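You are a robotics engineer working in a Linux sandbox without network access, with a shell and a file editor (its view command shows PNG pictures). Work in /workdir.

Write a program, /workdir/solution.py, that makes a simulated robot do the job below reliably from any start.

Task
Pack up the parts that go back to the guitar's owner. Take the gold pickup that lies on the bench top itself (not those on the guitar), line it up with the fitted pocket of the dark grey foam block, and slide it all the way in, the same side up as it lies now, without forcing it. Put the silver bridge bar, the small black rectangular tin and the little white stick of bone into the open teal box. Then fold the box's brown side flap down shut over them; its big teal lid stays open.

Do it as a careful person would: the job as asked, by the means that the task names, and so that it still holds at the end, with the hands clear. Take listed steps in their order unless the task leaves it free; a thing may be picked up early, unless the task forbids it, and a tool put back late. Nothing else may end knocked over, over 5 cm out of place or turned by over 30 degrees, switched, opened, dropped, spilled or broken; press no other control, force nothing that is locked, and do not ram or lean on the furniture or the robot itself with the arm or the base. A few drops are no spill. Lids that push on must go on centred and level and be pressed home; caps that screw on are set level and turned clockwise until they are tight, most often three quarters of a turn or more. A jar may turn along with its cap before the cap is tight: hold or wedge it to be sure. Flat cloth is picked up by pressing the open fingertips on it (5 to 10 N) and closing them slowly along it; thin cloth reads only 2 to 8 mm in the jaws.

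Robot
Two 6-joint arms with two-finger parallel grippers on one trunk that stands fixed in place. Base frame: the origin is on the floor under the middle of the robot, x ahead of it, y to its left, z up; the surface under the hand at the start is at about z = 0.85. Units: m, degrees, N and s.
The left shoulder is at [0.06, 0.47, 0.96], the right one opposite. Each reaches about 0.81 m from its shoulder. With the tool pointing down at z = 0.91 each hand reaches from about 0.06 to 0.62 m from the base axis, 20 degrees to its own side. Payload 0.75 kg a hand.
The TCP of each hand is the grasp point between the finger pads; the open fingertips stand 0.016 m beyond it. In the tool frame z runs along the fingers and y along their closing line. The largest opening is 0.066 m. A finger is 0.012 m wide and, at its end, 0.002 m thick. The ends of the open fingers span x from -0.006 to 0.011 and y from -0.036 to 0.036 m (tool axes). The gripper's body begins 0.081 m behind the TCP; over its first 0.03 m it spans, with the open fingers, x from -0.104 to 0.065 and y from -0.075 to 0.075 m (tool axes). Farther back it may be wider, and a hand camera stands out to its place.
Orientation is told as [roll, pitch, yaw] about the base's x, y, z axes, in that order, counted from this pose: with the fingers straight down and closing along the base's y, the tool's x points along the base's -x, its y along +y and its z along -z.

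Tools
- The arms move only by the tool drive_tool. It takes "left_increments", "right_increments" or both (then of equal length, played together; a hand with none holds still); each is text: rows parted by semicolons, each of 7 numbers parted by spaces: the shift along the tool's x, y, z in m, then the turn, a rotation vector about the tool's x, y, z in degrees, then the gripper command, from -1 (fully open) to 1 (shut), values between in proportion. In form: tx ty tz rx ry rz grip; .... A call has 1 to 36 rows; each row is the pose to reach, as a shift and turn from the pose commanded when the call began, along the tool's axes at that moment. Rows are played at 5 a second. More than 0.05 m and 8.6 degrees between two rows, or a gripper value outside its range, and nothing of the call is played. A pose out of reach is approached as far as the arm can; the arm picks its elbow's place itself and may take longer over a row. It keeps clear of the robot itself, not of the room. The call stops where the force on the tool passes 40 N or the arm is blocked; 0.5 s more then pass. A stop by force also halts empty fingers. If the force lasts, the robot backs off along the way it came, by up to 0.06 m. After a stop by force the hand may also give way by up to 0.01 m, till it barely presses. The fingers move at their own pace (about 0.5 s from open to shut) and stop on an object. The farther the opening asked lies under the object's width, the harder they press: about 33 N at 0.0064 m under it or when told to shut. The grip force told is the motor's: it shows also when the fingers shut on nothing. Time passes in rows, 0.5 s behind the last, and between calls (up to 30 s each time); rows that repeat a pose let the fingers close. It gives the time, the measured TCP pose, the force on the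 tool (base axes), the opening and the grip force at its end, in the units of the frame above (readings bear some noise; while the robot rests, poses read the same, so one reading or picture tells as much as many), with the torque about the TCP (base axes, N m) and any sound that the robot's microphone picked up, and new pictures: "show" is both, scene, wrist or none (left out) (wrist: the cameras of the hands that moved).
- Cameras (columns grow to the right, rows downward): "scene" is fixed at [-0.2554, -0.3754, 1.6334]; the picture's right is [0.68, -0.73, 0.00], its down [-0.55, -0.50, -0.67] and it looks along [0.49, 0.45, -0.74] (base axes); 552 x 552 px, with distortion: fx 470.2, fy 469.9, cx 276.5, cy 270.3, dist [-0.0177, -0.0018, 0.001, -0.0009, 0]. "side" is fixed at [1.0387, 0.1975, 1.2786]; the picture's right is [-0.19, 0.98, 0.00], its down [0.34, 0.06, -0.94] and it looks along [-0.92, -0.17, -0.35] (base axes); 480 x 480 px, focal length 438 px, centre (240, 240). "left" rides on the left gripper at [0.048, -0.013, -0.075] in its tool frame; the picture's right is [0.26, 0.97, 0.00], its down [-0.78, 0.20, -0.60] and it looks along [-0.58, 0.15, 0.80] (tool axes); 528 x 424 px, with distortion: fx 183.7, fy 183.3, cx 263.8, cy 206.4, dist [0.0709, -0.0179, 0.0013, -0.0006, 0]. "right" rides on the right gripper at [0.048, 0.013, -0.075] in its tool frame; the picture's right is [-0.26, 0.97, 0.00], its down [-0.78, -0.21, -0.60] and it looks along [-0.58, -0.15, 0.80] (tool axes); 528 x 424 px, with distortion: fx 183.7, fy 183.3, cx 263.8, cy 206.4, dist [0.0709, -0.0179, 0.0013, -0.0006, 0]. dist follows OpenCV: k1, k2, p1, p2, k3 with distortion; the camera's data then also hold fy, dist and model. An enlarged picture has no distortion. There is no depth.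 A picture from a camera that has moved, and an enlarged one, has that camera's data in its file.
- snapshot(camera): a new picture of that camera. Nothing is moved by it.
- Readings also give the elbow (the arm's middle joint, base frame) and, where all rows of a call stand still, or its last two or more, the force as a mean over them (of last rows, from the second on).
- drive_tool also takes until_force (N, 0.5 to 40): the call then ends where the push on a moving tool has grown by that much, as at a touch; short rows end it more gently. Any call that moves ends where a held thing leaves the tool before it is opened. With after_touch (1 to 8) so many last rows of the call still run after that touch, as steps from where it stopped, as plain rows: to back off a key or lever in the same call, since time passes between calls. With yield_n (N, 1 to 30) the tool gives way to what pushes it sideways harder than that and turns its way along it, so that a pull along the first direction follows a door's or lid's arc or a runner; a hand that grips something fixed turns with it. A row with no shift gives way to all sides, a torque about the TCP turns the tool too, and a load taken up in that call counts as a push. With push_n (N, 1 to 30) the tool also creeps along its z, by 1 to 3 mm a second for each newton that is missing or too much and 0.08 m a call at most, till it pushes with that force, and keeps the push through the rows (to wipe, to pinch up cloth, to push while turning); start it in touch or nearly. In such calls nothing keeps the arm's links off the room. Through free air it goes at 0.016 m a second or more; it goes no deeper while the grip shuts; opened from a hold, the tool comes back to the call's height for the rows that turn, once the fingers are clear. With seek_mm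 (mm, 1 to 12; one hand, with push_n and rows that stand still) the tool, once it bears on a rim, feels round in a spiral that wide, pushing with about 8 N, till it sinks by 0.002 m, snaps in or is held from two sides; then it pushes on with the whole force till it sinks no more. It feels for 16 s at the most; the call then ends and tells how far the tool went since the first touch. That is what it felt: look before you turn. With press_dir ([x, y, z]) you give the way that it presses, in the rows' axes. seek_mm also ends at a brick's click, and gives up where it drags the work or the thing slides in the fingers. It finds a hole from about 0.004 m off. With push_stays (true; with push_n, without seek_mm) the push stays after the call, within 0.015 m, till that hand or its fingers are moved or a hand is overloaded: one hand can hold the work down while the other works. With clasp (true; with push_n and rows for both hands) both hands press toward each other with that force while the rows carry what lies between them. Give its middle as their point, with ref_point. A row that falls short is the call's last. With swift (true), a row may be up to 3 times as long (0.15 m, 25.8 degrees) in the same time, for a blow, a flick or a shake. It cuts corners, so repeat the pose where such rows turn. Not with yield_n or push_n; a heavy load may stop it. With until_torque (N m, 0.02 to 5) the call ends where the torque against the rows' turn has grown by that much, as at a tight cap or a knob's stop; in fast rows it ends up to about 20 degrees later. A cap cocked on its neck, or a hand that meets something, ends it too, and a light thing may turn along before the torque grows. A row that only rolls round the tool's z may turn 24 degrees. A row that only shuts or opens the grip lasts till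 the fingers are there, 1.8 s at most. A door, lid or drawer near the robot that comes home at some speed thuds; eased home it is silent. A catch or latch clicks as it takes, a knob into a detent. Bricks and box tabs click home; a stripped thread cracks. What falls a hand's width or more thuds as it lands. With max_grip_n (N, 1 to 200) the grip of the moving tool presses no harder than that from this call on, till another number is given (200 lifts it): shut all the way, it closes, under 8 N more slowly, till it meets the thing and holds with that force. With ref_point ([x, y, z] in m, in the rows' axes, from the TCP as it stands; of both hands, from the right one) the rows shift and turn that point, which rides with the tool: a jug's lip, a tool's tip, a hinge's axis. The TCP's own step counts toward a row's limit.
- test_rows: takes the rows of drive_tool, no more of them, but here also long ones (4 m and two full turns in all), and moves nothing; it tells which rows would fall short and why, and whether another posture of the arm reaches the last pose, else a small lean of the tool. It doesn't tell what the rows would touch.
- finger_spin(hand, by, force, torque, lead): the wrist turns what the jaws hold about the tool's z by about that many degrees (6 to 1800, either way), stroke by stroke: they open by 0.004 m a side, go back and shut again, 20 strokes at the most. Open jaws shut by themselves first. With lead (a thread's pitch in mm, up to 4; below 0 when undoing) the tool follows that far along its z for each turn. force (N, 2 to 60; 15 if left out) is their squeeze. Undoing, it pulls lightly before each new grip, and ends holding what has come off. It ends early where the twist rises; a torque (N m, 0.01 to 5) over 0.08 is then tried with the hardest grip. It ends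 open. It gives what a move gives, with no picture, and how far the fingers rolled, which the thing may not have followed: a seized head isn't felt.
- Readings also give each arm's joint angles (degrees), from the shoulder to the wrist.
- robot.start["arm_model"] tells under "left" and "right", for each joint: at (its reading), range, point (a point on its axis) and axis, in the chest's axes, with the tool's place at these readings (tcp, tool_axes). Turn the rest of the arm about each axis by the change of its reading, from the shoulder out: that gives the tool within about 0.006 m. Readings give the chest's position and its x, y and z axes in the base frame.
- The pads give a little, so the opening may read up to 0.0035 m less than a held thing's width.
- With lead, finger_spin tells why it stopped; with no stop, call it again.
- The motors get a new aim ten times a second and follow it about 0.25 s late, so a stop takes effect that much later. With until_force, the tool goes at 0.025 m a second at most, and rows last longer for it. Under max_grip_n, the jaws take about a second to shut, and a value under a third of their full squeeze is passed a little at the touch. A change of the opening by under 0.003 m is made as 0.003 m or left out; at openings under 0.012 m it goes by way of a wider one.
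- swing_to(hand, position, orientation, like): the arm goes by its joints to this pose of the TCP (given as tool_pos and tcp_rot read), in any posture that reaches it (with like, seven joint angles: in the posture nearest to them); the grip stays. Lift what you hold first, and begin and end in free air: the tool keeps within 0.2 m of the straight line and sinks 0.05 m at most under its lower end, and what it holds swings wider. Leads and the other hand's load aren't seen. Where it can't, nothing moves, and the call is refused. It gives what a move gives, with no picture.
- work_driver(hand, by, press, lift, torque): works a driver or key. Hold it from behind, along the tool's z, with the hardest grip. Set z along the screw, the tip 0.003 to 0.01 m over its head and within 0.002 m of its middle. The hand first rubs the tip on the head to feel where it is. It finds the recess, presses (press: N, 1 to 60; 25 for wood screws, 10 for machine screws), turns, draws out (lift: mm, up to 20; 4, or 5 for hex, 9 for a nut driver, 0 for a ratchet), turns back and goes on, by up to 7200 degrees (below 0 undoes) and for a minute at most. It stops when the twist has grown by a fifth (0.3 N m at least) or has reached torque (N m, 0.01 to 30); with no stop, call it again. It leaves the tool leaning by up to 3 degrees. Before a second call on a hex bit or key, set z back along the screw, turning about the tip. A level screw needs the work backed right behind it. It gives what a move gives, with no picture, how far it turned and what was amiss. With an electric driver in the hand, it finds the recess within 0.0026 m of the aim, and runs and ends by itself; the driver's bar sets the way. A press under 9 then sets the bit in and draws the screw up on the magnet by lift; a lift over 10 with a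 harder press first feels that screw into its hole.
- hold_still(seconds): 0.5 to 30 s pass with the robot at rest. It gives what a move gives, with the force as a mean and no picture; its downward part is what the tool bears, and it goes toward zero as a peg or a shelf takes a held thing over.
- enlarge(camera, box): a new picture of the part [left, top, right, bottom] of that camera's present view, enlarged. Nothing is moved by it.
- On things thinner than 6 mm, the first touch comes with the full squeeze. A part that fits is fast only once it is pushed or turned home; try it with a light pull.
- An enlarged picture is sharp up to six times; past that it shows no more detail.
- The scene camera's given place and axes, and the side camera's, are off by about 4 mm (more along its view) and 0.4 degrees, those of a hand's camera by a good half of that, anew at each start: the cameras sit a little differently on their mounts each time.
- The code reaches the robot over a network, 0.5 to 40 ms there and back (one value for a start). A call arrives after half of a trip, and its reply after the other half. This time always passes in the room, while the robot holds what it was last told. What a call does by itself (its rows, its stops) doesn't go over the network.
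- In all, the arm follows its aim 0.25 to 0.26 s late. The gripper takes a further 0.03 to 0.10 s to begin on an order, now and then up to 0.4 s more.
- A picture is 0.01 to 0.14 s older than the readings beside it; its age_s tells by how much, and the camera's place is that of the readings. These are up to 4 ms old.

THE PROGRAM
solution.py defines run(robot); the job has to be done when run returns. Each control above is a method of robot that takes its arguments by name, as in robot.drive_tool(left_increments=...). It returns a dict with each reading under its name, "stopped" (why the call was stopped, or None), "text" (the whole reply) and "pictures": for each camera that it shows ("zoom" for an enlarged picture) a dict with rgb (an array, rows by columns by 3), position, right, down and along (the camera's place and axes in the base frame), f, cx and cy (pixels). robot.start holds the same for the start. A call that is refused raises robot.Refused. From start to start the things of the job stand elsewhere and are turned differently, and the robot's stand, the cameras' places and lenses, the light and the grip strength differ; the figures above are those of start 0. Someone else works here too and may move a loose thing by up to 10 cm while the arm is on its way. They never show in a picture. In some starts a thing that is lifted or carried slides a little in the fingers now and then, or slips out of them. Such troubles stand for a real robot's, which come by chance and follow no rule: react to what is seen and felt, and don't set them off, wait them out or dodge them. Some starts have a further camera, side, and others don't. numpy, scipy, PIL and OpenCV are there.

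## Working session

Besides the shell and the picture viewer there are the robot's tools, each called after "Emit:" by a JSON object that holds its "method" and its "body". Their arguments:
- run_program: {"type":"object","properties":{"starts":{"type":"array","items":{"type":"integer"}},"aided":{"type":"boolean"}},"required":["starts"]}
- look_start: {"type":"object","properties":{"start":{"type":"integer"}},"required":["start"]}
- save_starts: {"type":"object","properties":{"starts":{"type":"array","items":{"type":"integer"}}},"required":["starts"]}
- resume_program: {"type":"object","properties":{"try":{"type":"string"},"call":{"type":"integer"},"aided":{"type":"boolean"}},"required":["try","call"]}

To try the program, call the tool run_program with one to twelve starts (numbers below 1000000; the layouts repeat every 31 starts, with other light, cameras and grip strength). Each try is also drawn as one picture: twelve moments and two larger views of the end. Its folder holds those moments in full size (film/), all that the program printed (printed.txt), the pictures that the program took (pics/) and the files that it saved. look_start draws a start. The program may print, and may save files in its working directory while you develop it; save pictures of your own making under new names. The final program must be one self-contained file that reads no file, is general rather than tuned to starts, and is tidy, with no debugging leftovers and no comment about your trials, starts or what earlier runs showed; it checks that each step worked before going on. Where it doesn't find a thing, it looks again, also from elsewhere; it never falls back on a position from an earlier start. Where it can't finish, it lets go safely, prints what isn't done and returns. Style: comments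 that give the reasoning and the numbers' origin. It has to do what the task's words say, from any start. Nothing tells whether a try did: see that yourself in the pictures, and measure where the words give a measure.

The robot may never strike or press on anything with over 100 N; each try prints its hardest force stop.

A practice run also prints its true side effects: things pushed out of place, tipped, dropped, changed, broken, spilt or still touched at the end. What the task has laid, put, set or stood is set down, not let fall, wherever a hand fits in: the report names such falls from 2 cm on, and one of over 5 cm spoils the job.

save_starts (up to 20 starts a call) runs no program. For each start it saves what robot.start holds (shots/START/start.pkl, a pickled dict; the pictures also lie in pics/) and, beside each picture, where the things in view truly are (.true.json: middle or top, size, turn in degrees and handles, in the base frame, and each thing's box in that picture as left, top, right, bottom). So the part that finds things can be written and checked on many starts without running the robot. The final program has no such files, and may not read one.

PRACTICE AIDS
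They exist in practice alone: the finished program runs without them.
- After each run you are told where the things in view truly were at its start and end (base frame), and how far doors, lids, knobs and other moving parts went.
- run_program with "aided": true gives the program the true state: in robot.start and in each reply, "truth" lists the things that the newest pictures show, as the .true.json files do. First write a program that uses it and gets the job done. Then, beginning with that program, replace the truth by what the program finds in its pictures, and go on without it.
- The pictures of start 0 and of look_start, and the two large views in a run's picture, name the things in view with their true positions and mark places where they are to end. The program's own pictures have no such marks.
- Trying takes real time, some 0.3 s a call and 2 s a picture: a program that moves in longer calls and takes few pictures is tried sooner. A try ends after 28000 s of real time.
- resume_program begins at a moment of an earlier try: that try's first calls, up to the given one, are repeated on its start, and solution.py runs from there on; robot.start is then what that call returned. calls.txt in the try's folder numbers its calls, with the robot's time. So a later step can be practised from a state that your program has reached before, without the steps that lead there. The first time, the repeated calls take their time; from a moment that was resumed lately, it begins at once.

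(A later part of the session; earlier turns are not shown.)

```bash
cd /workdir && cat src/e_hand.py src/a_head.py; cat dev/w.py
```

```text
# ----------------------------------------------------------------------------
# The hand: its bulk, its camera, and getting about without touching anything
# ----------------------------------------------------------------------------

# Sections of a finger in the tool frame, mm: z, x from, x to, thickness.
FINGER = np.array([(-78, -30, 27, 24), (-56, -30, 27, 24), (-19, -15, 18, 19), (16, -6, 11, 3)])


def finger_balls(opening):
    """Both fingers as balls: rows of x, y, z and radius."""
    z, share, side = grid([14.5, 12, 9, 5, 0, -6, -13, -21, -31, -43, -56, -70], np.linspace(0, 1, 4), (1, -1))
    low, high, thick = (np.interp(z, FINGER[:, 0], column) for column in FINGER.T[1:])
    return np.c_[low + thick / 2 + share * (high - low - thick), side * (opening / MM + thick) / 2,
                 z, thick / 2] * MM


def packed_balls(*spans):
    """Balls of 13 mm that fill a block, given by its ranges in mm."""
    centres = grid(*(np.linspace(a + 10, b - 10, round((b - a - 20) / 15) + 1) for a, b in spans))
    return np.c_[np.transpose(centres), np.full(len(centres[0]), 13)] * MM


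BODY = np.vstack([packed_balls((-46, 30), (-76, 76), (-112, -78)),  # the fingers' rail
                  packed_balls((-106, -30), (-28, 28), (-150, -79)),  # the bracket opposite the camera
                  packed_balls((25, 66), (-28, 28), (-100, -62)),  # the camera
                  [(0, 0, z, 0.045) for z in (-0.13, -0.16, -0.19, -0.22)]])  # the wrist
FOREARM = np.array([(0, 0, z, 0.04) for z in np.arange(0.1, 0.3, 0.03)])
CLUTTER_X, CLUTTER_TOP = 0.49, TABLE + 0.06  # the guitar and the tools that lie behind the work


def fingertip_shape():
    """The ends of the open fingers as the hand camera sees them."""
    faces, blanks = [], []
    for side in (1, -1):
        tip = np.array([(-1.25, 0, 16), (9.1, 0, 16), (9.1, 2, 16)])
        waist = np.array([(-13.3, 3.2, -19), (17.5, 3.5, -19), (15.05, 19, -19)])
        tip, waist, root = ((ring + (0, 33, 0)) * (1, side, 1) for ring in (tip, waist, 1.3 * waist - 0.3 * tip))
        faces += walls(tip, waist, DARK)[1:]
        blanks += walls(waist, root, DARK)[1:]
    return Shape(faces, blanks, spacing=1.5)


def crowding(gap):
    """Cost of a clearance: nothing from 12 mm on, and ruled out at none."""
    return np.inf if gap <= 0 else max(0, 1 - gap / (12 * MM)) ** 2


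class Hand(Arm):
    def __init__(self, robot, side, things):
        super().__init__(robot, side)
        self.things = things
        self.camera = Camera(robot, side)
        self.mount = inverse(self.read) @ self.camera.plain.pose
        self.calibrated = False
        self.dazzled = False  # whether much of the last picture was blown out by the bench's glare
        # The thing in the fingers, its pose in the tool frame, and the tool's pose as it was taken.
        self.load, self.hold, self.origin = None, None, None

    def masked(self, view, hide_load=True):
        """Mark the fingers, their feet and the load as in the way."""
        view.free[:] = 1
        for side in (1, -1):
            rings = [[(x, side * (self.width / 2 / MM + y), z + 1) for x in (low, high) for y in (-1, thick)]
                     for z, low, high, thick in FINGER[1:]]
            foot = [(x, side * y, -52) for x in (-60, 20) for y in (self.width / 2 / MM, 80)]
            for part in (rings[0] + rings[1], rings[1] + rings[2], foot):
                view.hide(carry(self.pose, np.array(part) * MM))
        if self.load and hide_load:
            view.hide(carry(self.pose @ self.hold, self.load.shape.points * 1.05))
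        return view

    def look(self, points, hide_load=True):
        self.camera.plain.pose = self.pose @ self.mount
        view = self.camera.zoom(points)
        self.dazzled = (view.image.min(-1) > 245).mean() > 0.25
        return self.masked(view, hide_load)

    def hide_arm(self, view):
        """Mark the arm as in the way of a fixed camera: its bright trim can pass for the bone."""
        forearm, tool = self.frames(self.q)
        joints = np.array([self.shoulder - (0, 0, 0.12), self.shoulder, forearm[:3, 3],
                           (tool @ shift(z=-self.links[2]))[:3, 3], (tool @ shift(z=-0.06))[:3, 3]])
        for ends in zip(joints, joints[1:]):
            view.hide(np.vstack([end + 0.035 * CORNERS for end in ends]))
        for balls in (BODY, finger_balls(self.width)):
            view.hide(np.vstack([centre + 0.015 * CORNERS for centre in carry(tool, balls[:, :3])]))

    def faces(self, thing):
        """Whether most of the thing is in the camera's picture, and near."""
        view = self.masked_plain()
        near = np.linalg.norm((thing.pose - view.pose)[:3, 3]) < 0.35
        in_picture = view.shows(view.pixels(thing.outline())).mean() > 0.6
        return near and in_picture and self.sees(self.q, thing.marks(), [thing])

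    def masked_plain(self):
        self.camera.plain.pose = self.pose @ self.mount
        return self.masked(self.camera.plain)

    def sight_fingers(self):
        """Fit the open fingers, which tell how the camera really sits on the hand."""
        shape = fingertip_shape()
        self.camera.plain.pose = self.mount
        view = self.camera.zoom(shape.points * (1.3, 1.2, 1.3))
        return best_of(Sighting(view, shape, start, np.repeat([2.5 * MM, 1e-5], 3), 4 * MM)
                       for start in shift(*grid(*[(-3.5 * MM, 0, 3.5 * MM)] * 3)))

    def gap(self, centres, radii, ignore=(), wary=True):
        """Least distance from balls to the known things, less the doubt about their places."""
        solids = [(thing.pose @ frame, half, 2 if thing.seen_by is self else 10 if self.calibrated else 25)
                  for thing in self.things if thing.pose is not None and thing not in ignore
                  for frame, half in thing.solids]
        if not solids:
            return np.inf
        frames, halves, doubts = (np.array(part) for part in zip(*solids))
        frames = inverse(frames)
        local = frames[:, :3, :3] @ centres.reshape(-1, 3).T + frames[:, :3, 3:]
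        outside = np.maximum(np.abs(local) - halves[..., None], 0)
        distance = np.sqrt((outside * outside).sum(1)) - wary * doubts[:, None] * MM
        return (distance.min(0).reshape(centres.shape[:-1]) - radii).min()

    def clearance(self, q, opening=None, ignore=()):
        """Least room around fingers, load, hand and forearm over a stack of joint angles."""
        forearm, tool = self.frames(q)
        front = finger_balls(self.width if opening is None else opening)
        if self.load:
            points = carry(self.hold, self.load.shape.points[::4])
            front = np.vstack([front, np.c_[points, np.full(len(points), MM)]])
        body = np.concatenate([carry(tool, BODY[:, :3]), carry(forearm, FOREARM[:, :3])], 1)
        radii = np.r_[BODY[:, 3], FOREARM[:, 3]]
        ground = np.where(body[..., 0] + radii > CLUTTER_X, CLUTTER_TOP, TABLE + 0.01)
        return min((body[..., 2] - radii - ground).min(), self.gap(body, radii),
                   self.gap(carry(tool, front[:, :3]), front[:, 3], ignore))

    def sees(self, q, points, ignore=()):
        """Whether the box, the one tall thing, leaves the camera's sight of the points free."""
        eye = (self.pose_at(q) @ self.mount)[:3, 3]
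        ray = np.linspace(points + 0.05 * (eye - points), eye, 60)
        return self.gap(ray, 0, [*ignore, *self.things[1:]], wary=False) > 2 * MM

    def choose(self, paths, costs, extra_cost, purpose):
        """The cheapest of many tool paths that the arm can follow: its index and joint angles.

        Costs count in radians of lean. extra_cost(index, joint angles) is dear to
        work out, so it is asked only of paths that can still win.
        """
        batches = np.array_split(paths, len(paths) // 1000 + 1)  # to spare memory
        q = np.concatenate([self.joints_for(batch) for batch in batches])
        spare = self.spare(q).min(-1)
        costs = costs + 0.3 * np.clip(1 - spare / (15 * DEG), 0, 1) + 0.02 * np.abs(q[:, 0, 5] - self.q[5])
        best, least = None, np.inf
        for index in np.argsort(costs):
            if costs[index] >= least:
                break
            if spare[index] > 0:
                total = costs[index] + extra_cost(index, q[index])
                if total < least:
                    best, least = index, total
        if best is None:
            raise Trouble(f"the {self.side} hand has no room to {purpose}")
        return best, q[best]

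    def heading(self, point):
        """A turn about z that makes x point from the shoulder toward the point."""
        return turn("z", np.arctan2(*(point - self.shoulder)[1::-1]))

    def vantage(self, points, distance, outward=0, sideways=0, spin=0, ignore=()):
        """Joint angles that aim the fingers at the points, as near as may be to the view asked for."""
        point = points.mean(0)
        leans = np.arange(-40, 51, 10)
        far, out, side, spun = grid((1, 1.3, 1.7), leans, leans[:-1], np.arange(-150, 151, 30))
        poses = (shift(*point) @ self.heading(point) @ turn("y", -out * DEG) @ turn("x", side * DEG)
                 @ turn("z", spun * DEG) @ DOWN @ shift(z=-far * distance))
        costs = 0.7 * (far - 1) + (np.hypot(out - outward, side - sideways) + 0.15 * np.abs(spun - spin)) * DEG

        def extra_cost(_, q):
            return crowding(self.clearance(q) - 8 * MM) if self.sees(q[0], points, ignore) else np.inf

        return self.choose(poses[:, None], costs, extra_cost, "look")[1][0]

    def exits(self, q, height):
        """Postures at that height above and around q, leaning out as far as reach needs."""
        pose = self.pose_at(q)
        heading = self.heading(pose[:3, 3])
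        leaned = heading @ turn("y", -np.arange(0, 50, 8) * DEG) @ heading.T @ shift(*-pose[:3, 3]) @ pose
        back = self.joints_for(pose @ shift(z=max(height - pose[2, 3], 0) / pose[2, 2]))
        if self.spare(back) > 2 * DEG:
            yield 0, back
        for aside, way in [(0, 0), *zip(*grid((0.05, 0.11, 0.18), np.arange(8) * 45 * DEG))]:
            x, y = pose[:2, 3] + aside * np.array([np.cos(way), np.sin(way)])
            postures = self.joints_for(shift(x, y, max(height, pose[2, 3])) @ leaned)
            yield from ((aside, posture) for posture in postures[self.spare(postures) > 2 * DEG][:1])

    def route(self, goal):
        """The lowest way to goal that keeps 15 mm from things, or as much as its ends do."""
        ends = np.array([self.q, goal])
        room = min(15 * MM, self.clearance(ends) - 2 * MM)
        x, _, z = (self.pose_at(ends) @ TIP)[:, :3, 3].T
        low = z.min()
        # A load stays over the bare bench, where it can be taken up again should it slip.
        bare = self.things[0].zone[0] + (0.04, 0)
        near, far = (min(bare[0], x.min() - 0.01), max(bare[1], x.max() + 0.01)) if self.load else (-1, 1)

        def clear(a, b):
            steps = self.subdivide([a, b], 0.015)
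            x, _, z = (self.pose_at(steps) @ TIP)[:, :3, 3].T
            return z.min() > low - 8 * MM and near < x.min() and x.max() < far and self.clearance(steps) >= room

        if clear(*ends):
            return [goal]
        for height in np.arange(low + 0.035, TABLE + 0.34, 0.025):
            outs, ins = ([way for way in self.exits(end, height) if clear(end, way[1])] for end in ends)
            for (_, a), (_, b) in sorted(((a, b) for a in outs for b in ins), key=lambda p: p[0][0] + p[1][0]):
                if clear(a, b):
                    return [a, b, goal]
        raise Trouble(f"the {self.side} hand finds no free way")

    def travel(self, goal):
        self.follow(self.route(goal))

    def draw_back(self, distance):
        """Leave along the fingers or straight up, whichever is freer; stop short under an overhang."""
        ways, choices = np.linspace(0.3, 1, 5) * distance, []
        for q in self.joints_for(np.array([self.pose @ shift(z=-ways), shift(z=ways) @ self.pose])):
            for k, way in enumerate(ways):
                room = min(8 * MM, self.clearance(q[k:k + 1]), self.clearance(q[:k + 1], ignore=self.things))
                choices.append((room + 0.05 * way + min(self.spare(q[k]), 0), q[k]))
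        self.follow([max(choices, key=lambda choice: choice[0])[1]], 0.012)

    def go_straight(self, poses, stride=0.01, free=True):
        """Follow tool poses that lie close together."""
        q = self.joints_for(np.array(poses))
        if self.spare(q).min() < -2 * DEG:
            raise Trouble(f"the {self.side} hand cannot reach")
        self.follow(q, stride, free)
"""Seat the gold pickup in the foam, pack bridge, tin and bone into the box, and fold its flap shut.

Each thing is found by fitting the edges of its known shape to pictures: roughly with
the fixed cameras, then closely with a hand's camera, and once more on the way to it,
since someone may have moved it. The motors misread the arms by some degrees, so each
arm is first calibrated from several looks at the things themselves. The left hand
seats the pickup, the right hand packs the box, and whichever has more room folds the
flap. Every step ends with a look at its result and is repeated if it did not work.
"""

import numpy as np
import cv2
from scipy.optimize import least_squares
from scipy.spatial.transform import Rotation

TABLE = 0.85  # height of the bench top
MM = 0.001
DEG = np.pi / 180
WIDE_OPEN = 0.066


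class Trouble(Exception):
    """A step did not work out; the text says why."""


class Overload(Trouble):
    """A move was stopped because the force on the tool read too high."""


# ----------------------------------------------------------------------------
# Poses are 4 x 4 matrices. Every helper also takes whole stacks of them.
# ----------------------------------------------------------------------------

def shift(x=0.0, y=0.0, z=0.0):
    x, y, z = np.broadcast_arrays(x, y, z)
    pose = np.tile(np.eye(4), x.shape + (1, 1))
    pose[..., 0, 3], pose[..., 1, 3], pose[..., 2, 3] = x, y, z
    return pose


def turn(axis, angle):
    i, j = {"x": (1, 2), "y": (2, 0), "z": (0, 1)}[axis]
    pose = np.tile(np.eye(4), np.shape(angle) + (1, 1))
    pose[..., i, i] = pose[..., j, j] = np.cos(angle)
    pose[..., j, i], pose[..., i, j] = np.sin(angle), -np.sin(angle)
    return pose


def flat(x, y, yaw, z=TABLE):
    """Pose of a thing that lies level."""
    return shift(x, y, z) @ turn("z", yaw)


def nudge(step):
    """Pose from three shifts and a rotation vector."""
    pose = shift(*step[:3])
    pose[:3, :3] = Rotation.from_rotvec(step[3:]).as_matrix()
    return pose


def as_step(pose):
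    """The reverse of nudge."""
    return np.concatenate([pose[..., :3, 3], Rotation.from_matrix(pose[..., :3, :3]).as_rotvec()], -1)


def carry(pose, points):
    return points @ np.swapaxes(pose[..., :3, :3], -1, -2) + pose[..., None, :3, 3]


def yaw_of(pose):
    return np.arctan2(pose[..., 1, 0], pose[..., 0, 0])


def grid(*axes):
    """Every combination of the given values, as one flat array per axis."""
    return [a.ravel() for a in np.meshgrid(*axes, indexing="ij")]


inverse = np.linalg.inv
CORNERS = np.transpose(grid(*[(-1, 1)] * 3))  # of a cube
DOWN = turn("y", np.pi)  # the tool at roll, pitch, yaw = 0
TIP = shift(3 * MM, 0, 16 * MM)  # the middle between the fingertips, in the tool frame
from dv import *
exec(src('d','e'))
NAMES={'box':'pickup box','foam block':'foam tray pocket','pickup':'new neck pickup','bridge':'nickel guitar bridge','tin':'pick tin','bone':'bone nut blank'}
def truth(st):
    out={}
    for f in glob.glob(f'/workdir/shots/{st}/pics/*.true.json'):
        t=json.load(open(f)); t=t if isinstance(t,list) else t['things']
        for x in t:
            for k,n in NAMES.items():
                if x['name']==n: out[k]=flat(*(x.get('centre') or x['top'])[:2],x['yaw']*DEG)
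    return out
def start(st):
    class R: start=pickle.load(open(f'/workdir/shots/{st}/start.pkl','rb'))
    return R
def RUNS(first=9): return [p for p in sorted(glob.glob('/workdir/runs/*/log.pkl')) if int(p.split('/')[-2][:3])>=first]
```

```bash
cd /workdir && cat dev/dv.py && cat src/d_things.py && ls dev
```

```text
import sys,pickle,json,glob
def src(*names): return ''.join(open(f).read() for n in names for f in sorted(glob.glob(f'/workdir/src/{n}_*.py')))
exec(src('a','b','c'))
np.set_printoptions(suppress=True,linewidth=200,precision=1)
def pinhole(p,z=2.5,box=None):
    K=np.array([[p['f'],0,p['cx']],[0,p.get('fy',p['f']),p['cy']],[0,0,1]]); H,W=p['rgb'].shape[:2]; l,t,r,b=box or (0,0,W,H)
    K2=np.array([[p['f']*z,0,(p['cx']-l)*z],[0,p['f']*z,(p['cy']-t)*z],[0,0,1]])
    m=cv2.initUndistortRectifyMap(K,np.array(p.get('dist',[0]*5),float),None,K2,(int((r-l)*z),int((b-t)*z)),cv2.CV_32FC1)
    return dict(p,rgb=cv2.remap(p['rgb'],*m,cv2.INTER_CUBIC),f=K2[0,0],cx=K2[0,2],cy=K2[1,2])
def draw(s,out=None,z=1,text=''):
    v=s.view; im=np.clip(v.image[:,:,::-1]*np.where(v.free[...,None],1,.7)+np.where(v.free[...,None],0,[40,0,40]),0,255).astype(np.uint8)
    im=cv2.resize(im,None,fx=z,fy=z,interpolation=cv2.INTER_CUBIC)
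    for p,g in zip(v.pixels(carry(s.pose,s.points)),s.found): cv2.circle(im,tuple(int(((a+.5)*z-.5)*16) for a in p),20,(0,255,0) if g else (0,0,255),-1,cv2.LINE_AA,4)
    cv2.putText(im,f'{text} {s.support:.2f}',(3,30),0,.6,(255,255,0),2)
    if out: cv2.imwrite(out,im)
    return im
def tile(ims,n,w,out):
    ims=[cv2.resize(i,(w,int(w*i.shape[0]/i.shape[1])),interpolation=cv2.INTER_AREA) for i in ims]; H=max(i.shape[0] for i in ims)
    ims=[np.vstack([i,np.zeros((H-i.shape[0],w,3),np.uint8)]) for i in ims]
    while len(ims)%n: ims.append(np.zeros_like(ims[0]))
    cv2.imwrite(out,np.vstack([np.hstack(ims[i:i+n]) for i in range(0,len(ims),n)]))
def ba(build,par,sig,views,poses,doubt,reaches,guesses=None,verbose=True):
    """alternate: linearised joint solve of shape parameters and poses"""
    par=np.array(par,float); par0=par.copy(); n=len(par); guesses=guesses or list(poses); poses=list(poses)
    for reach in reaches:
        S=build(par); dP=[]
        for k in range(n):
            for eps in (1e-4,-1e-4):
                p=par.copy(); p[k]+=eps; S2=build(p)
                if len(S2.points)==len(S.points): dP.append((S2.points-S.points)/eps); break
        dP=np.array(dP); Hs=np.diag(1/np.square(sig)); gs=-Hs@(par-par0); keep=[]
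        for v,T,G in zip(views,poses,guesses):
            pts,nr,fd,w=find_edges(v,S,T,reach); idx=[int(np.argmin(np.abs(S.points-p).sum(1))) for p in pts]
            C=inverse(v.pose)@T; x,y,z=carry(C,pts).T; miss=((fd-v.pixels(carry(T,pts)))*nr).sum(1)
            pull=np.c_[nr,-(nr[:,0]*x+nr[:,1]*y)/z]*(v.focal/z)[:,None]@C[:3,:3]; J=np.c_[pull,np.cross(pts,pull)]; K=(dP[:,idx]*pull).sum(-1).T
            W=w/(max(.5,.25*reach*v.scale(T[:3,3]))**2+miss**2)/5; P=np.diag(1/np.square(doubt))
            A=inverse(J.T*W@J+P); B=J.T*W@K; g=J.T*W@miss-P@as_step(inverse(G)@T)
            Hs=Hs+K.T*W@K-B.T@A@B; gs=gs+K.T*W@miss-B.T@A@g; keep.append((A,B,g))
        d=np.linalg.solve(Hs,gs); par=par+d; poses=[T@nudge(A@(g-B@d)) for T,(A,B,g) in zip(poses,keep)]
    if verbose: print(par,'\n+-',np.sqrt(np.diag(inverse(Hs))))
    return par,poses


# ----------------------------------------------------------------------------
# The things, in mm, measured in enlarged pictures. Each has its origin on the
# bench under its middle, x along its length.
# ----------------------------------------------------------------------------

def rectangle(length, width, z, x=0.0, corner=0.0):
    """Level outline, with its corners cut off by corner."""
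    a, b, c = length / 2, width / 2, corner
    half = np.array([(a, c - b), (a, b - c), (a - c, b), (c - a, b)] if c else [(a, -b), (a, b)])
    return np.array([(x + u, v, z) for u, v in (*half, *-half)])


def walls(foot, top, paint):
    return [([foot[i - 1], foot[i], top[i], top[i - 1]], paint) for i in range(len(top))]


def block(top, paint):
    """The faces of a solid that reaches from the outline top down to the bench."""
    return [(top, paint)] + walls(np.multiply(top, (1, 1, 0)), top, paint)


def in_metres(frame):
    return np.c_[frame[:, :3], frame[:, 3] * (MM, MM, MM, 1)]


def slab(x, y, z, frame=np.eye(4)):
    """An obstacle that spans these ranges of the frame: its pose and its half sizes."""
    spans = np.array([x, y, z]) * MM
    return in_metres(frame) @ shift(*spans.mean(1)), np.ptp(spans, axis=1) / 2


class Thing:
    """grain: the step of a search for it. half_turn: it looks the same turned by 180 degrees.
    tipped: its shapes when it lies on a side.
    """

    def __init__(self, name, shape, size, grain, zone, solids=None, half_turn=True, tipped=()):
        self.name, self.zone, self.grain = name, np.array(zone), grain * MM
        self.shape, self.upright, self.tipped = shape, shape, tipped
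        self.upright_size = np.array(size) * MM
        length, width, height = size
        self.small = height < 15
        self.distance = (60 + 0.8 * length) * MM  # from the hand, for a close look
        self.solids = solids or [slab((-length / 2, length / 2), (-width / 2, width / 2), (0, height))]
        period = np.pi if half_turn else 2 * np.pi
        self.yaws = np.linspace(0, period, int(period * length / 2.5 / grain), endpoint=False)
        self.pose = None  # not found yet, or in a hand
        self.seen_by = None  # the hand whose camera gave the pose
        self.handled = False  # once it has been in a hand it may lie any way up
        self.fallen = False
        self.misses = 0  # grasps in a row that have failed

    @property
    def size(self):
        return self.upright_size[[0, 2, 1]] if self.shape in self.tipped else self.upright_size

    def shapes(self):
        return [self.upright, *self.tipped] if self.handled and self.tipped else [self.shape]

    def marks(self):
        """Two points on its top that a camera should have in sight."""
        return carry(self.pose, self.size * [(-0.3, 0, 1), (0.3, 0, 1)])

    def outline(self, border=0.0):
        """Points that frame the thing for a picture."""
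        return np.vstack([carry(self.pose, self.shape.points[::4]) + border * np.array(d)
                          for d in ((1, 0, 0), (-1, 0, 0), (0, 1, 0), (0, -1, 0))])


# The box's flap hinges on its -x wall and its lid on its +y wall.
BOX_RIM, BOX_FLOOR = 56.5, 3.0
FLAP_HINGE = shift(-64.7, 0, 57)
FLAP = np.array([(-1.5, -63, 0.8), (61.7, -54.3, 0.8), (61.7, 51.9, 0.8), (-1.5, 62.5, 0.8)])
FLAP_OPEN = 126 * DEG
LID = shift(0, 66.9, 58) @ turn("z", -90 * DEG) @ turn("y", -118.2 * DEG)


def box_shape(flap_angle):
    rim = rectangle(130.2, 133.4, BOX_RIM)
    flap = carry(FLAP_HINGE @ turn("y", -flap_angle) @ shift(z=np.array([0, -0.3])), FLAP)
    lid = carry(LID, rectangle(138.7, 130, 1.9, x=66.35))
    tuck = carry(LID, np.array([(135.7, -62, 0), (135.7, 62, 0), (135.7, 62, -18), (135.7, -62, -18)]))
    lining = [(63.8, -65, BOX_FLOOR), (63.8, 65, BOX_FLOOR), (63.8, 65, 56.8), (63.8, -65, 56.8)]
    stripe = [(-65.1, -66.9, 0), (65.1, -66.9, 0), (65.1, -66.9, 7.1), (-65.1, -66.9, 7.1)]
    return Shape([*walls(rim * (1, 1, 0), rim, TEAL), (flap[0], TEAL), (flap[1], BROWN), (lid, TEAL),
                  (lining, BROWN), (stripe, BROWN)], [(rim * (1, 1, 0), TEAL), (tuck, TEAL)], spacing=3)


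def box_solids(flap_angle):
    sides = [slab((-65, 65), (s * 64, s * 67), (0, 57)) for s in (1, -1)]
    sides += [slab((s * 62, s * 65), (-67, 67), (0, 57)) for s in (1, -1)]
    return [*sides, slab((0, 136), (-65, 65), (-1, 2), LID), slab((133, 136), (-62, 62), (-19, 0), LID),
            slab((0, 62), (-62, 62), (-1, 1), FLAP_HINGE @ turn("y", -flap_angle))]


# The foam's origin is under the middle of its pocket.
FOAM_TOP, POCKET_FLOOR, POCKET = 24.6, 4.0, (71.6, 38.6)
FOAM_OUTLINE = [(-55.88, 59.49), (48.04, 65.89), (53.85, -58.8), (-45.62, -58.43)]
PICKUP_BODY, SPINE_WIDTH = (70.0, 37.2, 17.4), 17.0


def foam_shape():
    pocket = [(rectangle(*POCKET, FOAM_TOP + 0.02), ANY), (rectangle(86.6, 13.9, FOAM_TOP + 0.01), ANY)]
    return Shape(block([(x, y, FOAM_TOP) for x, y in FOAM_OUTLINE], DARK) + pocket, spacing=1.8)


def pickup_shape(paint=GOLD):
    """It lies face down: two feet and the coiled cable stand up from its back."""
    top, cable = rectangle(70, 37.56, 17.4, corner=1.5), rectangle(72, 24, 25, corner=8)
    faces = [(top, paint), *walls(rectangle(69.8, 36.5, 0.5, corner=1.5), top, paint),
             *((rectangle(8.9, 12.2, 28.8, x), paint) for x in (-38, 38))]
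    return Shape(faces, [(cable, paint), *walls(rectangle(68, 24, 17.4, corner=8), cable, paint)])


def bridge_shape():
    """A low bar with round ends and a post hole in each; its saddles stand inside the outline."""
    holes = [(rectangle(4.4, 4.4, 10.05, x, corner=1.3), BLACK) for x in (-37.2, 37.2)]
    return Shape(block(rectangle(83, 12, 10, corner=3.5), SILVER) + holes, spacing=1.6)


def tipped_bridge_shape(side):
    """On its flank, with its six saddles sticking out toward that side."""
    saddles = [(rectangle(7.9, 3.8, 9, x) + (0, 5.1 * side, 0), SILVER) for x in np.linspace(-25.5, 25.5, 6)]
    return Shape(block(rectangle(82.5, 10.2, 11.5) - (0, 1.9 * side, 0), SILVER) + saddles, spacing=1.6)


def tin_shape():
    """Its lid overhangs a little."""
    top = rectangle(44.4, 31, 10)
    return Shape([(top, BLACK), *walls(rectangle(43.4, 29.6, 0), top, BLACK)], spacing=1.8)


def flap_shape(angle):
    """The flap's three free edges, in the frame of its hinge. Over the shady inside, its back looks light."""
    back, hinge = LIGHT if angle < 60 * DEG else TEAL, rectangle(20, 130, 0.8, x=-11.5)
    return Shape([(FLAP, back), (FLAP - (0, 0, 0.3), BROWN)], [(hinge, back), (hinge - (0, 0, 0.3), BROWN)], 2)


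def make_things(edge):
    """A zone holds the ranges of x and y in which a thing is looked for first."""
    free = (edge - 0.01, edge + 0.29)  # from the bench's edge up to the guitar and its mat
    right = (free, (-0.5, -0.02))
    return (Thing("box", box_shape(FLAP_OPEN), (130, 134, BOX_RIM), 7, (free, (-0.25, 0.15)),
                  box_solids(FLAP_OPEN), half_turn=False),
            Thing("foam block", foam_shape(), (108, 126, FOAM_TOP), 5, (free, (-0.03, 0.37)),
                  [slab((-55, 53), (-59, 65), (0, FOAM_TOP))], half_turn=False),
            Thing("pickup", pickup_shape(), (85, 37.2, 29), 4, (free, (0.15, 0.55))),
            Thing("bridge", bridge_shape(), (84, 12, 14), 3, right,
                  tipped=[tipped_bridge_shape(side) for side in (1, -1)]),
            Thing("tin", tin_shape(), (44, 30, 10), 3, right),
            Thing("bone", Shape(block(rectangle(43, 5, 8), LIGHT), spacing=1.5), (43, 5, 8), 2, right,
                  tipped=[Shape(block(rectangle(43, 7.7, 5), LIGHT), spacing=1.8)]))
am.py
b1.py
ba.py
bt.py
c1.py
c2.py
c3.py
cal.py
ch.py
cl.py
cyc.py
dv.py
e1.py
e2.py
e3.py
e4.py
ed.py
ev.py
f1.py
f2.py
f3.py
f4.py
fl.py
fool.py
g1.py
g2.py
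g3.py
g4.py
g5.py
geo.py
glare.py
glare2.py
grid.py
hook.py
kin.py
lg.py
lib0.py
m1.py
m2.py
m3.py
m4.py
mat.py
mem.py
mk.sh
mkres.py
mont.py
neg.py
negrun.py
noside.py
one.py
p1.py
plot.py
probe.py
q1.py
q2.py
q3.py
q4.py
q5.py
q6.py
q7.py
q8.py
r1.py
r2.py
rect.py
res.py
rt.py
s1.py
s2.sh
short.py
stops.py
sum.sh
summ.py
t1.py
t10.py
t2.py
t3.py
t4.py
t5.py
t6.py
t7.py
t8.py
t9.py
tb.py
top.py
w.py
z1.py
z2.py
```

```bash
cd /workdir && cat src/b_arm.py src/g_eyes.py
```

```text
# ----------------------------------------------------------------------------
# The arm
# ----------------------------------------------------------------------------

class Arm:
    """One arm in joint angles: waist, shoulder, elbow, forearm roll, wrist, spin.

    The motors read some degrees beside the true angles. That offset is found
    with the hand camera (calibrate); every pose outside this class is a true one.
    """

    # The told ranges less a margin; elbow and wrist stay clear of straight,
    # where the robot could flip into another posture.
    LOW = np.array([-150, -65, 14, -80, 14, -163]) * DEG
    HIGH = np.array([150, 76, 150, 80, 117, 163]) * DEG
    # Friction holds a joint about this far behind its command, whichever way it goes.
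    BAND = np.array([0.12, 0.95, 0.4, 0.1, 0.15, 0.1]) * DEG
    # Usual size of the six joint offsets and of the shoulder's and elbow's sag.
    OFFSET_SPREAD = np.array([0.8, 1.1, 1.4, 2.5, 2.5, 3, 0.7, 0.8]) * DEG

    def __init__(self, robot, side):
        self.robot, self.side = robot, side
        model = robot.start["arm_model"][side]
        shoulder, elbow, wrist = np.array(model["point"])[[1, 3, 5]]
        self.shoulder = shoulder + robot.start["chest position"]
        self.links = [np.linalg.norm(d) for d in
                      (elbow - shoulder, wrist - elbow, model["tcp"] - wrist)]
        self.offset = np.zeros(8)
        self.opening = WIDE_OPEN
        self.note(robot.start)
        self.command = self.motors.copy()
        # A motor rests droop + band * slack short of its command; slack is the way it went last.
        self.slack = np.zeros(6)
        self.lags = np.c_[np.zeros(6), self.BAND]  # droop and band, for each joint
        self.lag_covariance = np.array([np.diag([0.5 * DEG, band / 4]) ** 2 for band in self.BAND])
        self.studies = {}  # for each thing looked at to calibrate: where it was thought to be, and the looks

    def frames(self, q):
        """Poses of the forearm (at the elbow) and of the tool."""
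        q = np.moveaxis(q, -1, 0)
        forearm = (shift(*self.shoulder) @ turn("z", q[0]) @ turn("y", q[1])
                   @ shift(z=self.links[0]) @ turn("y", q[2]))
        return forearm, (forearm @ shift(z=self.links[1]) @ turn("z", q[3])
                         @ turn("y", q[4]) @ turn("z", q[5]) @ shift(z=self.links[2]))

    def pose_at(self, q):
        return self.frames(q)[1]

    def joints_for(self, pose):
        """Closed-form inverse kinematics; too far a pose gives a straight elbow."""
        a, b, c = self.links
        x, y, z = np.moveaxis(pose[..., :3, 3] - c * pose[..., :3, 2] - self.shoulder, -1, 0)
        waist = np.arctan2(y, x)
        elbow = np.arccos(np.clip((x * x + y * y + z * z - a * a - b * b) / (2 * a * b), -1, 1))
        lean = np.arctan2(np.hypot(x, y), z) - np.arctan2(b * np.sin(elbow), a + b * np.cos(elbow))
        m = turn("y", -lean - elbow) @ turn("z", -waist) @ pose
        return np.stack([waist, lean, elbow, np.arctan2(m[..., 1, 2], m[..., 0, 2]),
                         np.arccos(np.clip(m[..., 2, 2], -1, 1)),
                         np.arctan2(m[..., 2, 1], -m[..., 2, 0])], -1)

    def error(self, q, offset=None):
        """True angles less motor angles. Sag grows with the link's lever."""
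        offset = self.offset if offset is None else offset
        fore = np.sin(q[..., 1] + q[..., 2])
        error = np.zeros_like(q) + offset[:6]
        error[..., 1] += offset[6] * (np.sin(q[..., 1]) + fore - 1.3)
        error[..., 2] += offset[7] * (fore - 0.9)
        return error

    def spare(self, q):
        """How far the joint nearest to a limit is from it; below 0 is out of reach."""
        motors = q - self.error(q)
        return np.minimum(motors - self.LOW, self.HIGH - motors).min(-1)

    @property
    def q(self):
        return self.motors + self.error(self.motors)

    @property
    def pose(self):
        return self.pose_at(self.q)

    def note(self, reply):
        self.read = shift(*reply[self.side + "_tool_pos"])
        self.read[:3, :3] = Rotation.from_euler(
            "xyz", reply[self.side + "_tcp_rot"], degrees=True).as_matrix() @ DOWN[:3, :3]
        self.motors = self.joints_for(self.read)
        self.width = reply[self.side + "_width"]

    def play(self, commands):
        """One drive_tool call through the given motor angles."""
        back = inverse(self.pose_at(self.command))
        steps = as_step(back @ self.pose_at(np.array(commands)))
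        grip = np.clip(1 - 2 * self.opening / WIDE_OPEN, -1, 1)
        rows = "; ".join(" ".join(f"{v:.5f}" for v in (*s[:3], *s[3:] / DEG, grip)) for s in steps)
        try:
            reply = self.robot.drive_tool(**{self.side + "_increments": rows})
        except self.robot.Refused as refusal:
            raise Trouble(f"a move of the {self.side} arm was refused ({refusal})")
        self.note(reply)
        self.command = commands[-1]
        if reply["stopped"]:
            self.command, self.slack = self.motors, np.zeros(6)
            kind = Overload if "passed its limit" in reply["stopped"] else Trouble
            raise kind(f"the {self.side} arm was stopped ({reply['stopped']})")

    def set_opening(self, opening):
        self.opening = opening
        self.play([self.command] * 2)

    def subdivide(self, path, stride):
        """Even steps along a path of joint angles: stride metres or 7 degrees at most."""
        fine = np.vstack([path[0], *(np.linspace(a, b, 20)[1:] for a, b in zip(path, path[1:]))])
        poses = self.pose_at(fine)
        moved, turned = np.linalg.norm(as_step(inverse(poses[:-1]) @ poses[1:]).reshape(-1, 2, 3), axis=2).T
        length = np.r_[0, np.cumsum(np.maximum(moved / stride, turned / (7 * DEG)) + 1e-9)]
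        marks = np.linspace(0, length[-1], int(length[-1]) + 2)
        return np.stack([np.interp(marks, length, joint) for joint in fine.T], 1)

    def follow(self, path, stride=0.025, free=True):
        """Go through the true joint angles of path, stride metres a row.

        What is left over after a free move is made up for from then on. A move into
        contact teaches nothing: the soft arm just presses, with 1 to 4 N for each
        millimetre that it is held back.
        """
        aims = self.subdivide(np.vstack([self.q, path]), stride)
        ease = np.array([[0.6], [0.9], [1]])  # so that the joints do not coast past the end
        aims = np.vstack([aims[1:-1], aims[-2] + ease * (aims[-1] - aims[-2])])
        aims -= self.error(aims - self.error(aims))
        while len(aims):
            before, part = self.motors, np.array_split(aims, -(-len(aims) // 22))[0]  # under 180 degrees a call
            try:
                self.track(part, free)
                aims = aims[len(part):]
            except Overload:
                # With the elbow nearly straight, the joints' friction alone can read as 40 N.
                # Unlike an obstacle it lets the arm make headway, so only then does it go on.
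                passed = np.linalg.norm([before, *part] - self.motors, axis=1).argmin()
                aims = aims[min(passed, len(aims) - 1):]
                headway = np.linalg.norm(aims[0] - before) - np.linalg.norm(aims[0] - self.motors)
                if self.motors[2] > 40 * DEG or headway < 0.3 * DEG:
                    raise

    def track(self, aims, free):
        """Bring the motors through these angles, commanding beyond each by as much as they lag."""
        before, commands = self.motors, []
        for last, aim in zip([before, *aims], aims):
            self.slack = np.clip(self.slack + (aim - last) / (0.03 * DEG), -1, 1)
            commands.append(aim + self.lags[:, 0] + self.lags[:, 1] * self.slack)
        self.play([(self.command + commands[0]) / 2, *commands])  # a half step, as the lags may have jumped
        if free:
            self.learn(aims[-1] - self.motors, np.abs(self.motors - before)[:3].max())

    def learn(self, left_over, travelled):
        """One Kalman step for each joint. The band is steady; the droop drifts with the posture."""
        way = np.c_[np.ones(6), self.slack]
        self.lag_covariance[:, 0, 0] += (0.1 * DEG + 0.007 * travelled) ** 2
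        gain = (self.lag_covariance @ way[..., None])[..., 0]
        gain /= ((gain * way).sum(1, keepdims=True) + (0.1 * DEG) ** 2)
        self.lags += gain * np.clip(left_over, -1.5 * DEG, 1.5 * DEG)[:, None]
        self.lag_covariance -= gain[..., None] * (way[:, None] @ self.lag_covariance)

    def miss(self, q):
        """From the fingertips to where they would be at q."""
        return (self.pose_at(q) @ TIP - self.pose @ TIP)[:3, 3]

    def settle(self, q, within=MM):
        for _ in range(4):
            if np.linalg.norm(self.miss(q)) < within:
                break
            self.follow([q], 0.005)

    def touch_down(self, q):
        """Go on to q, where something may be met; returns how far above q the tool stays.

        Friction can hold the tool some millimetres short just as a touch does, so a
        miss of that size is pushed once more, by 4 mm at the most.
        """
        self.follow([q], 0.005, free=False)
        above = -self.miss(q)[2]
        if 1.2 * MM < above < 12 * MM:
            self.follow([q + (q - self.q) * min(1, 4 * MM / above)], 0.005, free=False)
        return -self.miss(q)[2]

    def calibrate(self):
        """Find the offsets with which all looks at a thing show it lying level in one place.

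        A look holds the motor angles, the thing's pose in the tool frame and its
        covariance. No look can tell the waist's offset, so each thing is tied loosely to
        where it was thought to be. Returns the offsets, and of the thing that was
        studied last its pose and its looks' worst miss in standard deviations.
        """
        anchors, groups = zip(*self.studies.values())
        motors, seen, covariance = (np.array(part) for part in zip(*(look for looks in groups for look in looks)))
        group = np.repeat(range(len(groups)), [len(looks) for looks in groups])
        whiten = inverse(np.linalg.cholesky(covariance))

        def poses(offset):
            return self.pose_at(motors + self.error(motors, offset)) @ seen

        def misses(v):
            places = v[8:].reshape(-1, 3)
            steps = whiten @ as_step(inverse(poses(v[:8])) @ flat(*places.T)[group])[..., None]
            strays = np.arctan((places[:, :2] - anchors) / (8 * MM)) / np.sqrt(len(groups))
            return np.r_[strays.ravel(), v[:8] / self.OFFSET_SPREAD, steps.ravel()]

        rough = poses(self.offset)[np.searchsorted(group, range(len(groups)))]
        fit = least_squares(misses, np.r_[self.offset, np.c_[rough[:, :2, 3], yaw_of(rough)].ravel()], x_scale=0.01)
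        return fit.x[:8], flat(*fit.x[-3:]), np.abs(fit.fun[-6 * len(groups[-1]):]).max()


# ----------------------------------------------------------------------------
# Finding the things
# ----------------------------------------------------------------------------

LIKELY, ENOUGH, SURE = 0.45, 0.55, 0.75  # shares of a thing's edges that are found


def reddish(colours):
    return colours[..., 0] > 1.3 * colours[..., 1] + 5


def bench_edge(view):
    """The x at which the bench top begins: just beyond its reddish wooden lip."""
    x = np.arange(0.12, 0.4, 2 * MM)
    pixels = view.pixels(np.transpose(grid(x, np.arange(-0.5, 0.5, 0.01), [TABLE])))
    share = (reddish(look_up(view.image, pixels)) & view.shows(pixels)).reshape(len(x), -1).mean(1)
    return x[share >= 0.6 * share.max()].max() if share.max() > 0.15 else x[0]


def level(pose, z=TABLE):
    return flat(*pose[:2, 3], yaw_of(pose), z)


def apart(thing, a, b):
    """How far the thing's corners lie from each other at the two poses."""
    corners = np.transpose(grid((-0.5, 0.5), (-0.5, 0.5), [0])) * thing.size
    return np.linalg.norm(carry(a, corners) - carry(b, corners), axis=1).max()


def over(thing, points, border=0.0):
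    """Which of the points lie within the thing's outline, seen from above."""
    return (np.abs(carry(inverse(thing.pose), points)[:, :2]) < thing.size[:2] / 2 + border).all(1)


def doubts(hand, thing):
    """How far a thing may be off its guess, off the bench and out of level, by who looks."""
    height, tilt = (5, 0.6) if hand is None else (1.5, 0.6) if hand.calibrated else (12, 4)
    if thing.handled and not thing.small:  # a dropped pickup may lean on the foam
        height, tilt = 6, 10
    return np.array([10 * MM, 10 * MM, height * MM, tilt * DEG, tilt * DEG, 8 * DEG])


def around(point, radius):
    return point[:2, None] + (-radius, radius)


def cells_for(thing, things, zone):
    """Where in the zone the thing could lie: on the bench, in the box or on the foam."""
    x_range = np.clip(zone[0], *thing.zone[0] + (0, 0.04))
    cells = np.transpose(grid(np.arange(*x_range, thing.grain), np.arange(*zone[1], thing.grain), [TABLE]))
    under, height = (things[0], BOX_FLOOR) if thing.small else (things[1], FOAM_TOP)
    if thing.handled and under.pose is not None:
        cells[over(under, cells), 2] += height * MM
    return cells


def mask_decoys(view, thing, things, hand):
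    """Hide what has rims like a bar or a stick: the other things, the bench's lip and the studded mat."""
    for other in things if thing.small else things[:1]:
        confirmed = hand and other.seen_by is hand
        if other.pose is not None and other is not thing and (confirmed or things.index(other) < things.index(thing)):
            for frame, half in other.solids:
                view.hide(carry(other.pose @ frame, CORNERS * (half + (2.5 if confirmed else 8) * MM)))
    if thing.small:
        grey, behind = view.image.mean(-1), thing.zone[0, 1]
        mat = (view.bench_x() > behind) & (grey < 0.5 * np.percentile(grey, 90))
        stud = 3 * MM * view.focal / (view.pose[2, 3] - TABLE)  # in pixels
        for decoy, border in ((reddish(view.image), 2), (mat, int(stud) + 2)):
            view.foreign |= decoy & (hand is not None)  # from afar, a true fit may stray onto them
            view.free[cv2.dilate(decoy.astype(np.uint8), np.ones((2 * border + 1,) * 2)) > 0] = 0
    return view


def search(view, thing, cells, hand):
    """The best fit of the thing on any of the cells, or None if none of them is in view."""
    def fit_from(shape, pose):
        return Sighting(view, shape, pose, doubts(hand, thing), 1.5 * thing.grain)

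    # A thing with two like ends keeps the end that it had ahead.
    yaws = thing.yaws + (0 if thing.pose is None else yaw_of(thing.pose) - np.pi / 2)
    fits = [(fit_from(shape, pose), score) for shape in thing.shapes()
            for pose, score in likely_poses(view, shape, cells, yaws, thing.grain, 8)]
    if not fits:
        return None
    best = max(fits, key=lambda fit: fit[0].support + fit[1])[0]
    # A poor fit may have caught a wrong edge: start it again from close by.
    steps = np.array([(0, 1), (0, -1), (1, 0), (-1, 0)]) * thing.grain if best.support < SURE else []
    others = [fit_from(shape, best.guess @ shift(*step)) for step in steps for shape in thing.shapes()]
    return best_of([best, *others])


def resting_pose(pose, thing, box):
    """Things lie level on the bench or the box's floor; only the pickup may get onto the foam."""
    if thing.small:
        return level(pose, TABLE + BOX_FLOOR * MM * (box.pose is not None and over(box, pose[None, :3, 3])[0]))
    return pose if thing.handled and pose[2, 3] > TABLE + 5 * MM else level(pose)


def wedged_poses(pose):
    """How the pickup can hang in the pocket's mouth: rolled or pitched about its middle, 14 mm up."""
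    leans = np.concatenate([turn("x", np.array([35, -35]) * DEG), turn("y", np.array([17, -17]) * DEG)])
    return level(pose, pose[2, 3]) @ shift(z=14 * MM) @ leans @ shift(z=-14 * MM)


def spot(hand, thing, radius=0.03):
    """Look for the thing within radius of where it was, without moving. Returns the sighting."""
    view = mask_decoys(hand.look(thing.outline(radius / 2)), thing, hand.things, hand)
    doubt, least = doubts(hand, thing), 0.2
    if thing.seen_by is hand and not thing.small:  # a few edges tell that it has stayed put
        doubt, least = doubt * (0.4, 0.4, 1, 1, 1, 0.3), 0.07
    fit = Sighting(view, thing.shape, thing.pose, doubt, 1.5 * thing.grain, least)
    if fit.support < SURE:
        other = search(view, thing, cells_for(thing, hand.things, around(thing.pose[:, 3], radius)), hand)
        fit = other if other and other.support > fit.support + 0.05 else fit
    if thing.handled and not thing.small:
        fit = best_of([fit, *(Sighting(view, thing.shape, pose, doubts(hand, thing), 6 * MM)
                              for pose in wedged_poses(fit.pose))])
    if fit.support < ENOUGH:
        return None
    thing.shape, thing.pose = fit.shape, resting_pose(fit.pose, thing, hand.things[0])
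    thing.seen_by = hand if hand.calibrated else None
    if hand.calibrated and not thing.small:  # the seen height of a broad thing tells what error the arm has left
        thing.pose[2, 3] = fit.pose[2, 3]
    return fit


def as_look(hand, thing, fit):
    """A sighting as the calibration takes it.

    Blur and glare shift edges by up to a millimetre, which spoils distance and
    tilt the more, the narrower the thing is. Its bearing stays good.
    """
    eye, share = (inverse(fit.pose) @ fit.view.pose)[:3, 3], MM / thing.size[1]
    covariance = fit.covariance + np.diag(np.repeat([0.5 * MM, 0.2 * DEG], 3) ** 2)
    covariance[:3, :3] += np.outer(eye, eye) * share ** 2
    covariance[3:5, 3:5] += np.eye(2) * share ** 2
    return hand.motors, inverse(hand.pose) @ fit.pose, covariance


def sweep(thing, things, zone, look, hand=None):
    """A likely pose of the thing in a stretch of the bench, or None. look(points) takes the picture."""
    frame = np.transpose(grid(*zone, (TABLE, TABLE + np.ptp(thing.shape.points[:, 2]))))
    fit = search(mask_decoys(look(frame), thing, things, hand), thing, cells_for(thing, things, zone), hand)
    return resting_pose(fit.pose, thing, things[0]) if fit and fit.support > LIKELY else None


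def sight_load(hand):
    """See how the pickup sits in the fingers: they fix its yaw and roll, but it may slide and pitch."""
    held, shape = hand.pose @ hand.hold, hand.load.shape
    view = hand.look(carry(held, shape.points * 1.3), hide_load=False)
    doubt = [4 * MM, MM, 3 * MM, 2 * DEG, 6 * DEG, 2 * DEG]
    fit = Sighting(view, shape, held, doubt, 5 * MM)
    if fit.support < 0.65:
        for along, down, pitch in zip(*grid((-7, 0, 7), (0, 5), (-14, 0, 14))):
            other = Sighting(view, shape, held @ shift(along * MM, 0, -down * MM) @ turn("y", pitch * DEG),
                             doubt, 5 * MM)
            fit = other if other.support > fit.support + 0.05 else fit
    if fit.support < LIKELY:
        raise Trouble("the pickup cannot be made out in the fingers")
    hand.hold = inverse(hand.pose) @ fit.pose
    return fit.pose


def height_in_pocket(pose, foam):
    """How high above the bench the highest corner of the pickup's underside is."""
    return carry(inverse(foam) @ pose, rectangle(*PICKUP_BODY[:2], 0) * MM)[:, 2].max()


def is_entered(pose, foam):
    """Whether a pickup at that pose stands level in the pocket, with its whole underside below the rim."""
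    within = inverse(foam) @ pose
    square = np.abs(within[:2, 3]).max() < 5 * MM and abs(within[0, 0]) > 0.99 and within[2, 2] > 0.99
    return square and height_in_pocket(pose, foam) < (FOAM_TOP - 2) * MM


def is_seated(hand, pickup, foam):
    """Whether the pickup lies on the pocket's floor; the walls fix all but its height and tilt."""
    seat = foam @ shift(z=POCKET_FLOOR * MM)
    view = hand.look(carry(seat, pickup.shape.points * 1.4))
    # Under a colour cast the pocket's rim can pass for a change to gold. Then brightness
    # still tells the pickup from the black gap round it, but needs more evidence.
    for paint, needed in ((GOLD, ENOUGH), (LIGHT, SURE)):
        fit = Sighting(view, pickup_shape(paint), seat, [0.7 * MM, 0.7 * MM, 6 * MM, 3 * DEG, 3 * DEG, DEG], 6 * MM)
        if fit.support > needed and height_in_pocket(fit.pose, foam) < (POCKET_FLOOR + 4) * MM:
            return True
    return False


def flap_angle(hand, box):
    """Measure how far the flap stands open, and bring the box's pose and shape up to date."""
    view = hand.look(box.outline(0.01))
    angles = np.array([0, 10, 25, 45, 70, 100, 126]) * DEG
    fit = best_of(Sighting(view, box_shape(angle), box.pose, doubts(hand, box), 12 * MM) for angle in angles)
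    if fit.support < ENOUGH:
        return None
    hinge = fit.pose @ in_metres(FLAP_HINGE)
    only_hinge = np.array([0.5 * MM, 0.5 * MM, 0.5 * MM, 0.2 * DEG, 15 * DEG, 0.2 * DEG])
    # The box's walls can pass for a half-shut flap, so the angles in between need better
    # evidence. Seen edge-on, a flap cannot be told from the rim at all.
    eye = (inverse(hinge) @ view.pose)[:3, 3]
    facing = np.abs(np.sin(np.arctan2(eye[2], eye[0]) - angles)) > 0.2
    flaps = {angle: Sighting(view, flap_shape(angle), hinge @ turn("y", -angle), only_hinge, 6 * MM, 0.15)
             for angle in angles[facing]}
    flap = flaps[max(flaps, key=lambda angle: flaps[angle].support + 0.15 * (angle in (0, angles[-1])))]
    if flap.support < ENOUGH:
        return None
    angle = -as_step(inverse(hinge) @ flap.pose)[4]
    box.pose, box.seen_by, box.shape, box.solids = level(fit.pose), hand, box_shape(angle), box_solids(angle)
    return angle
```

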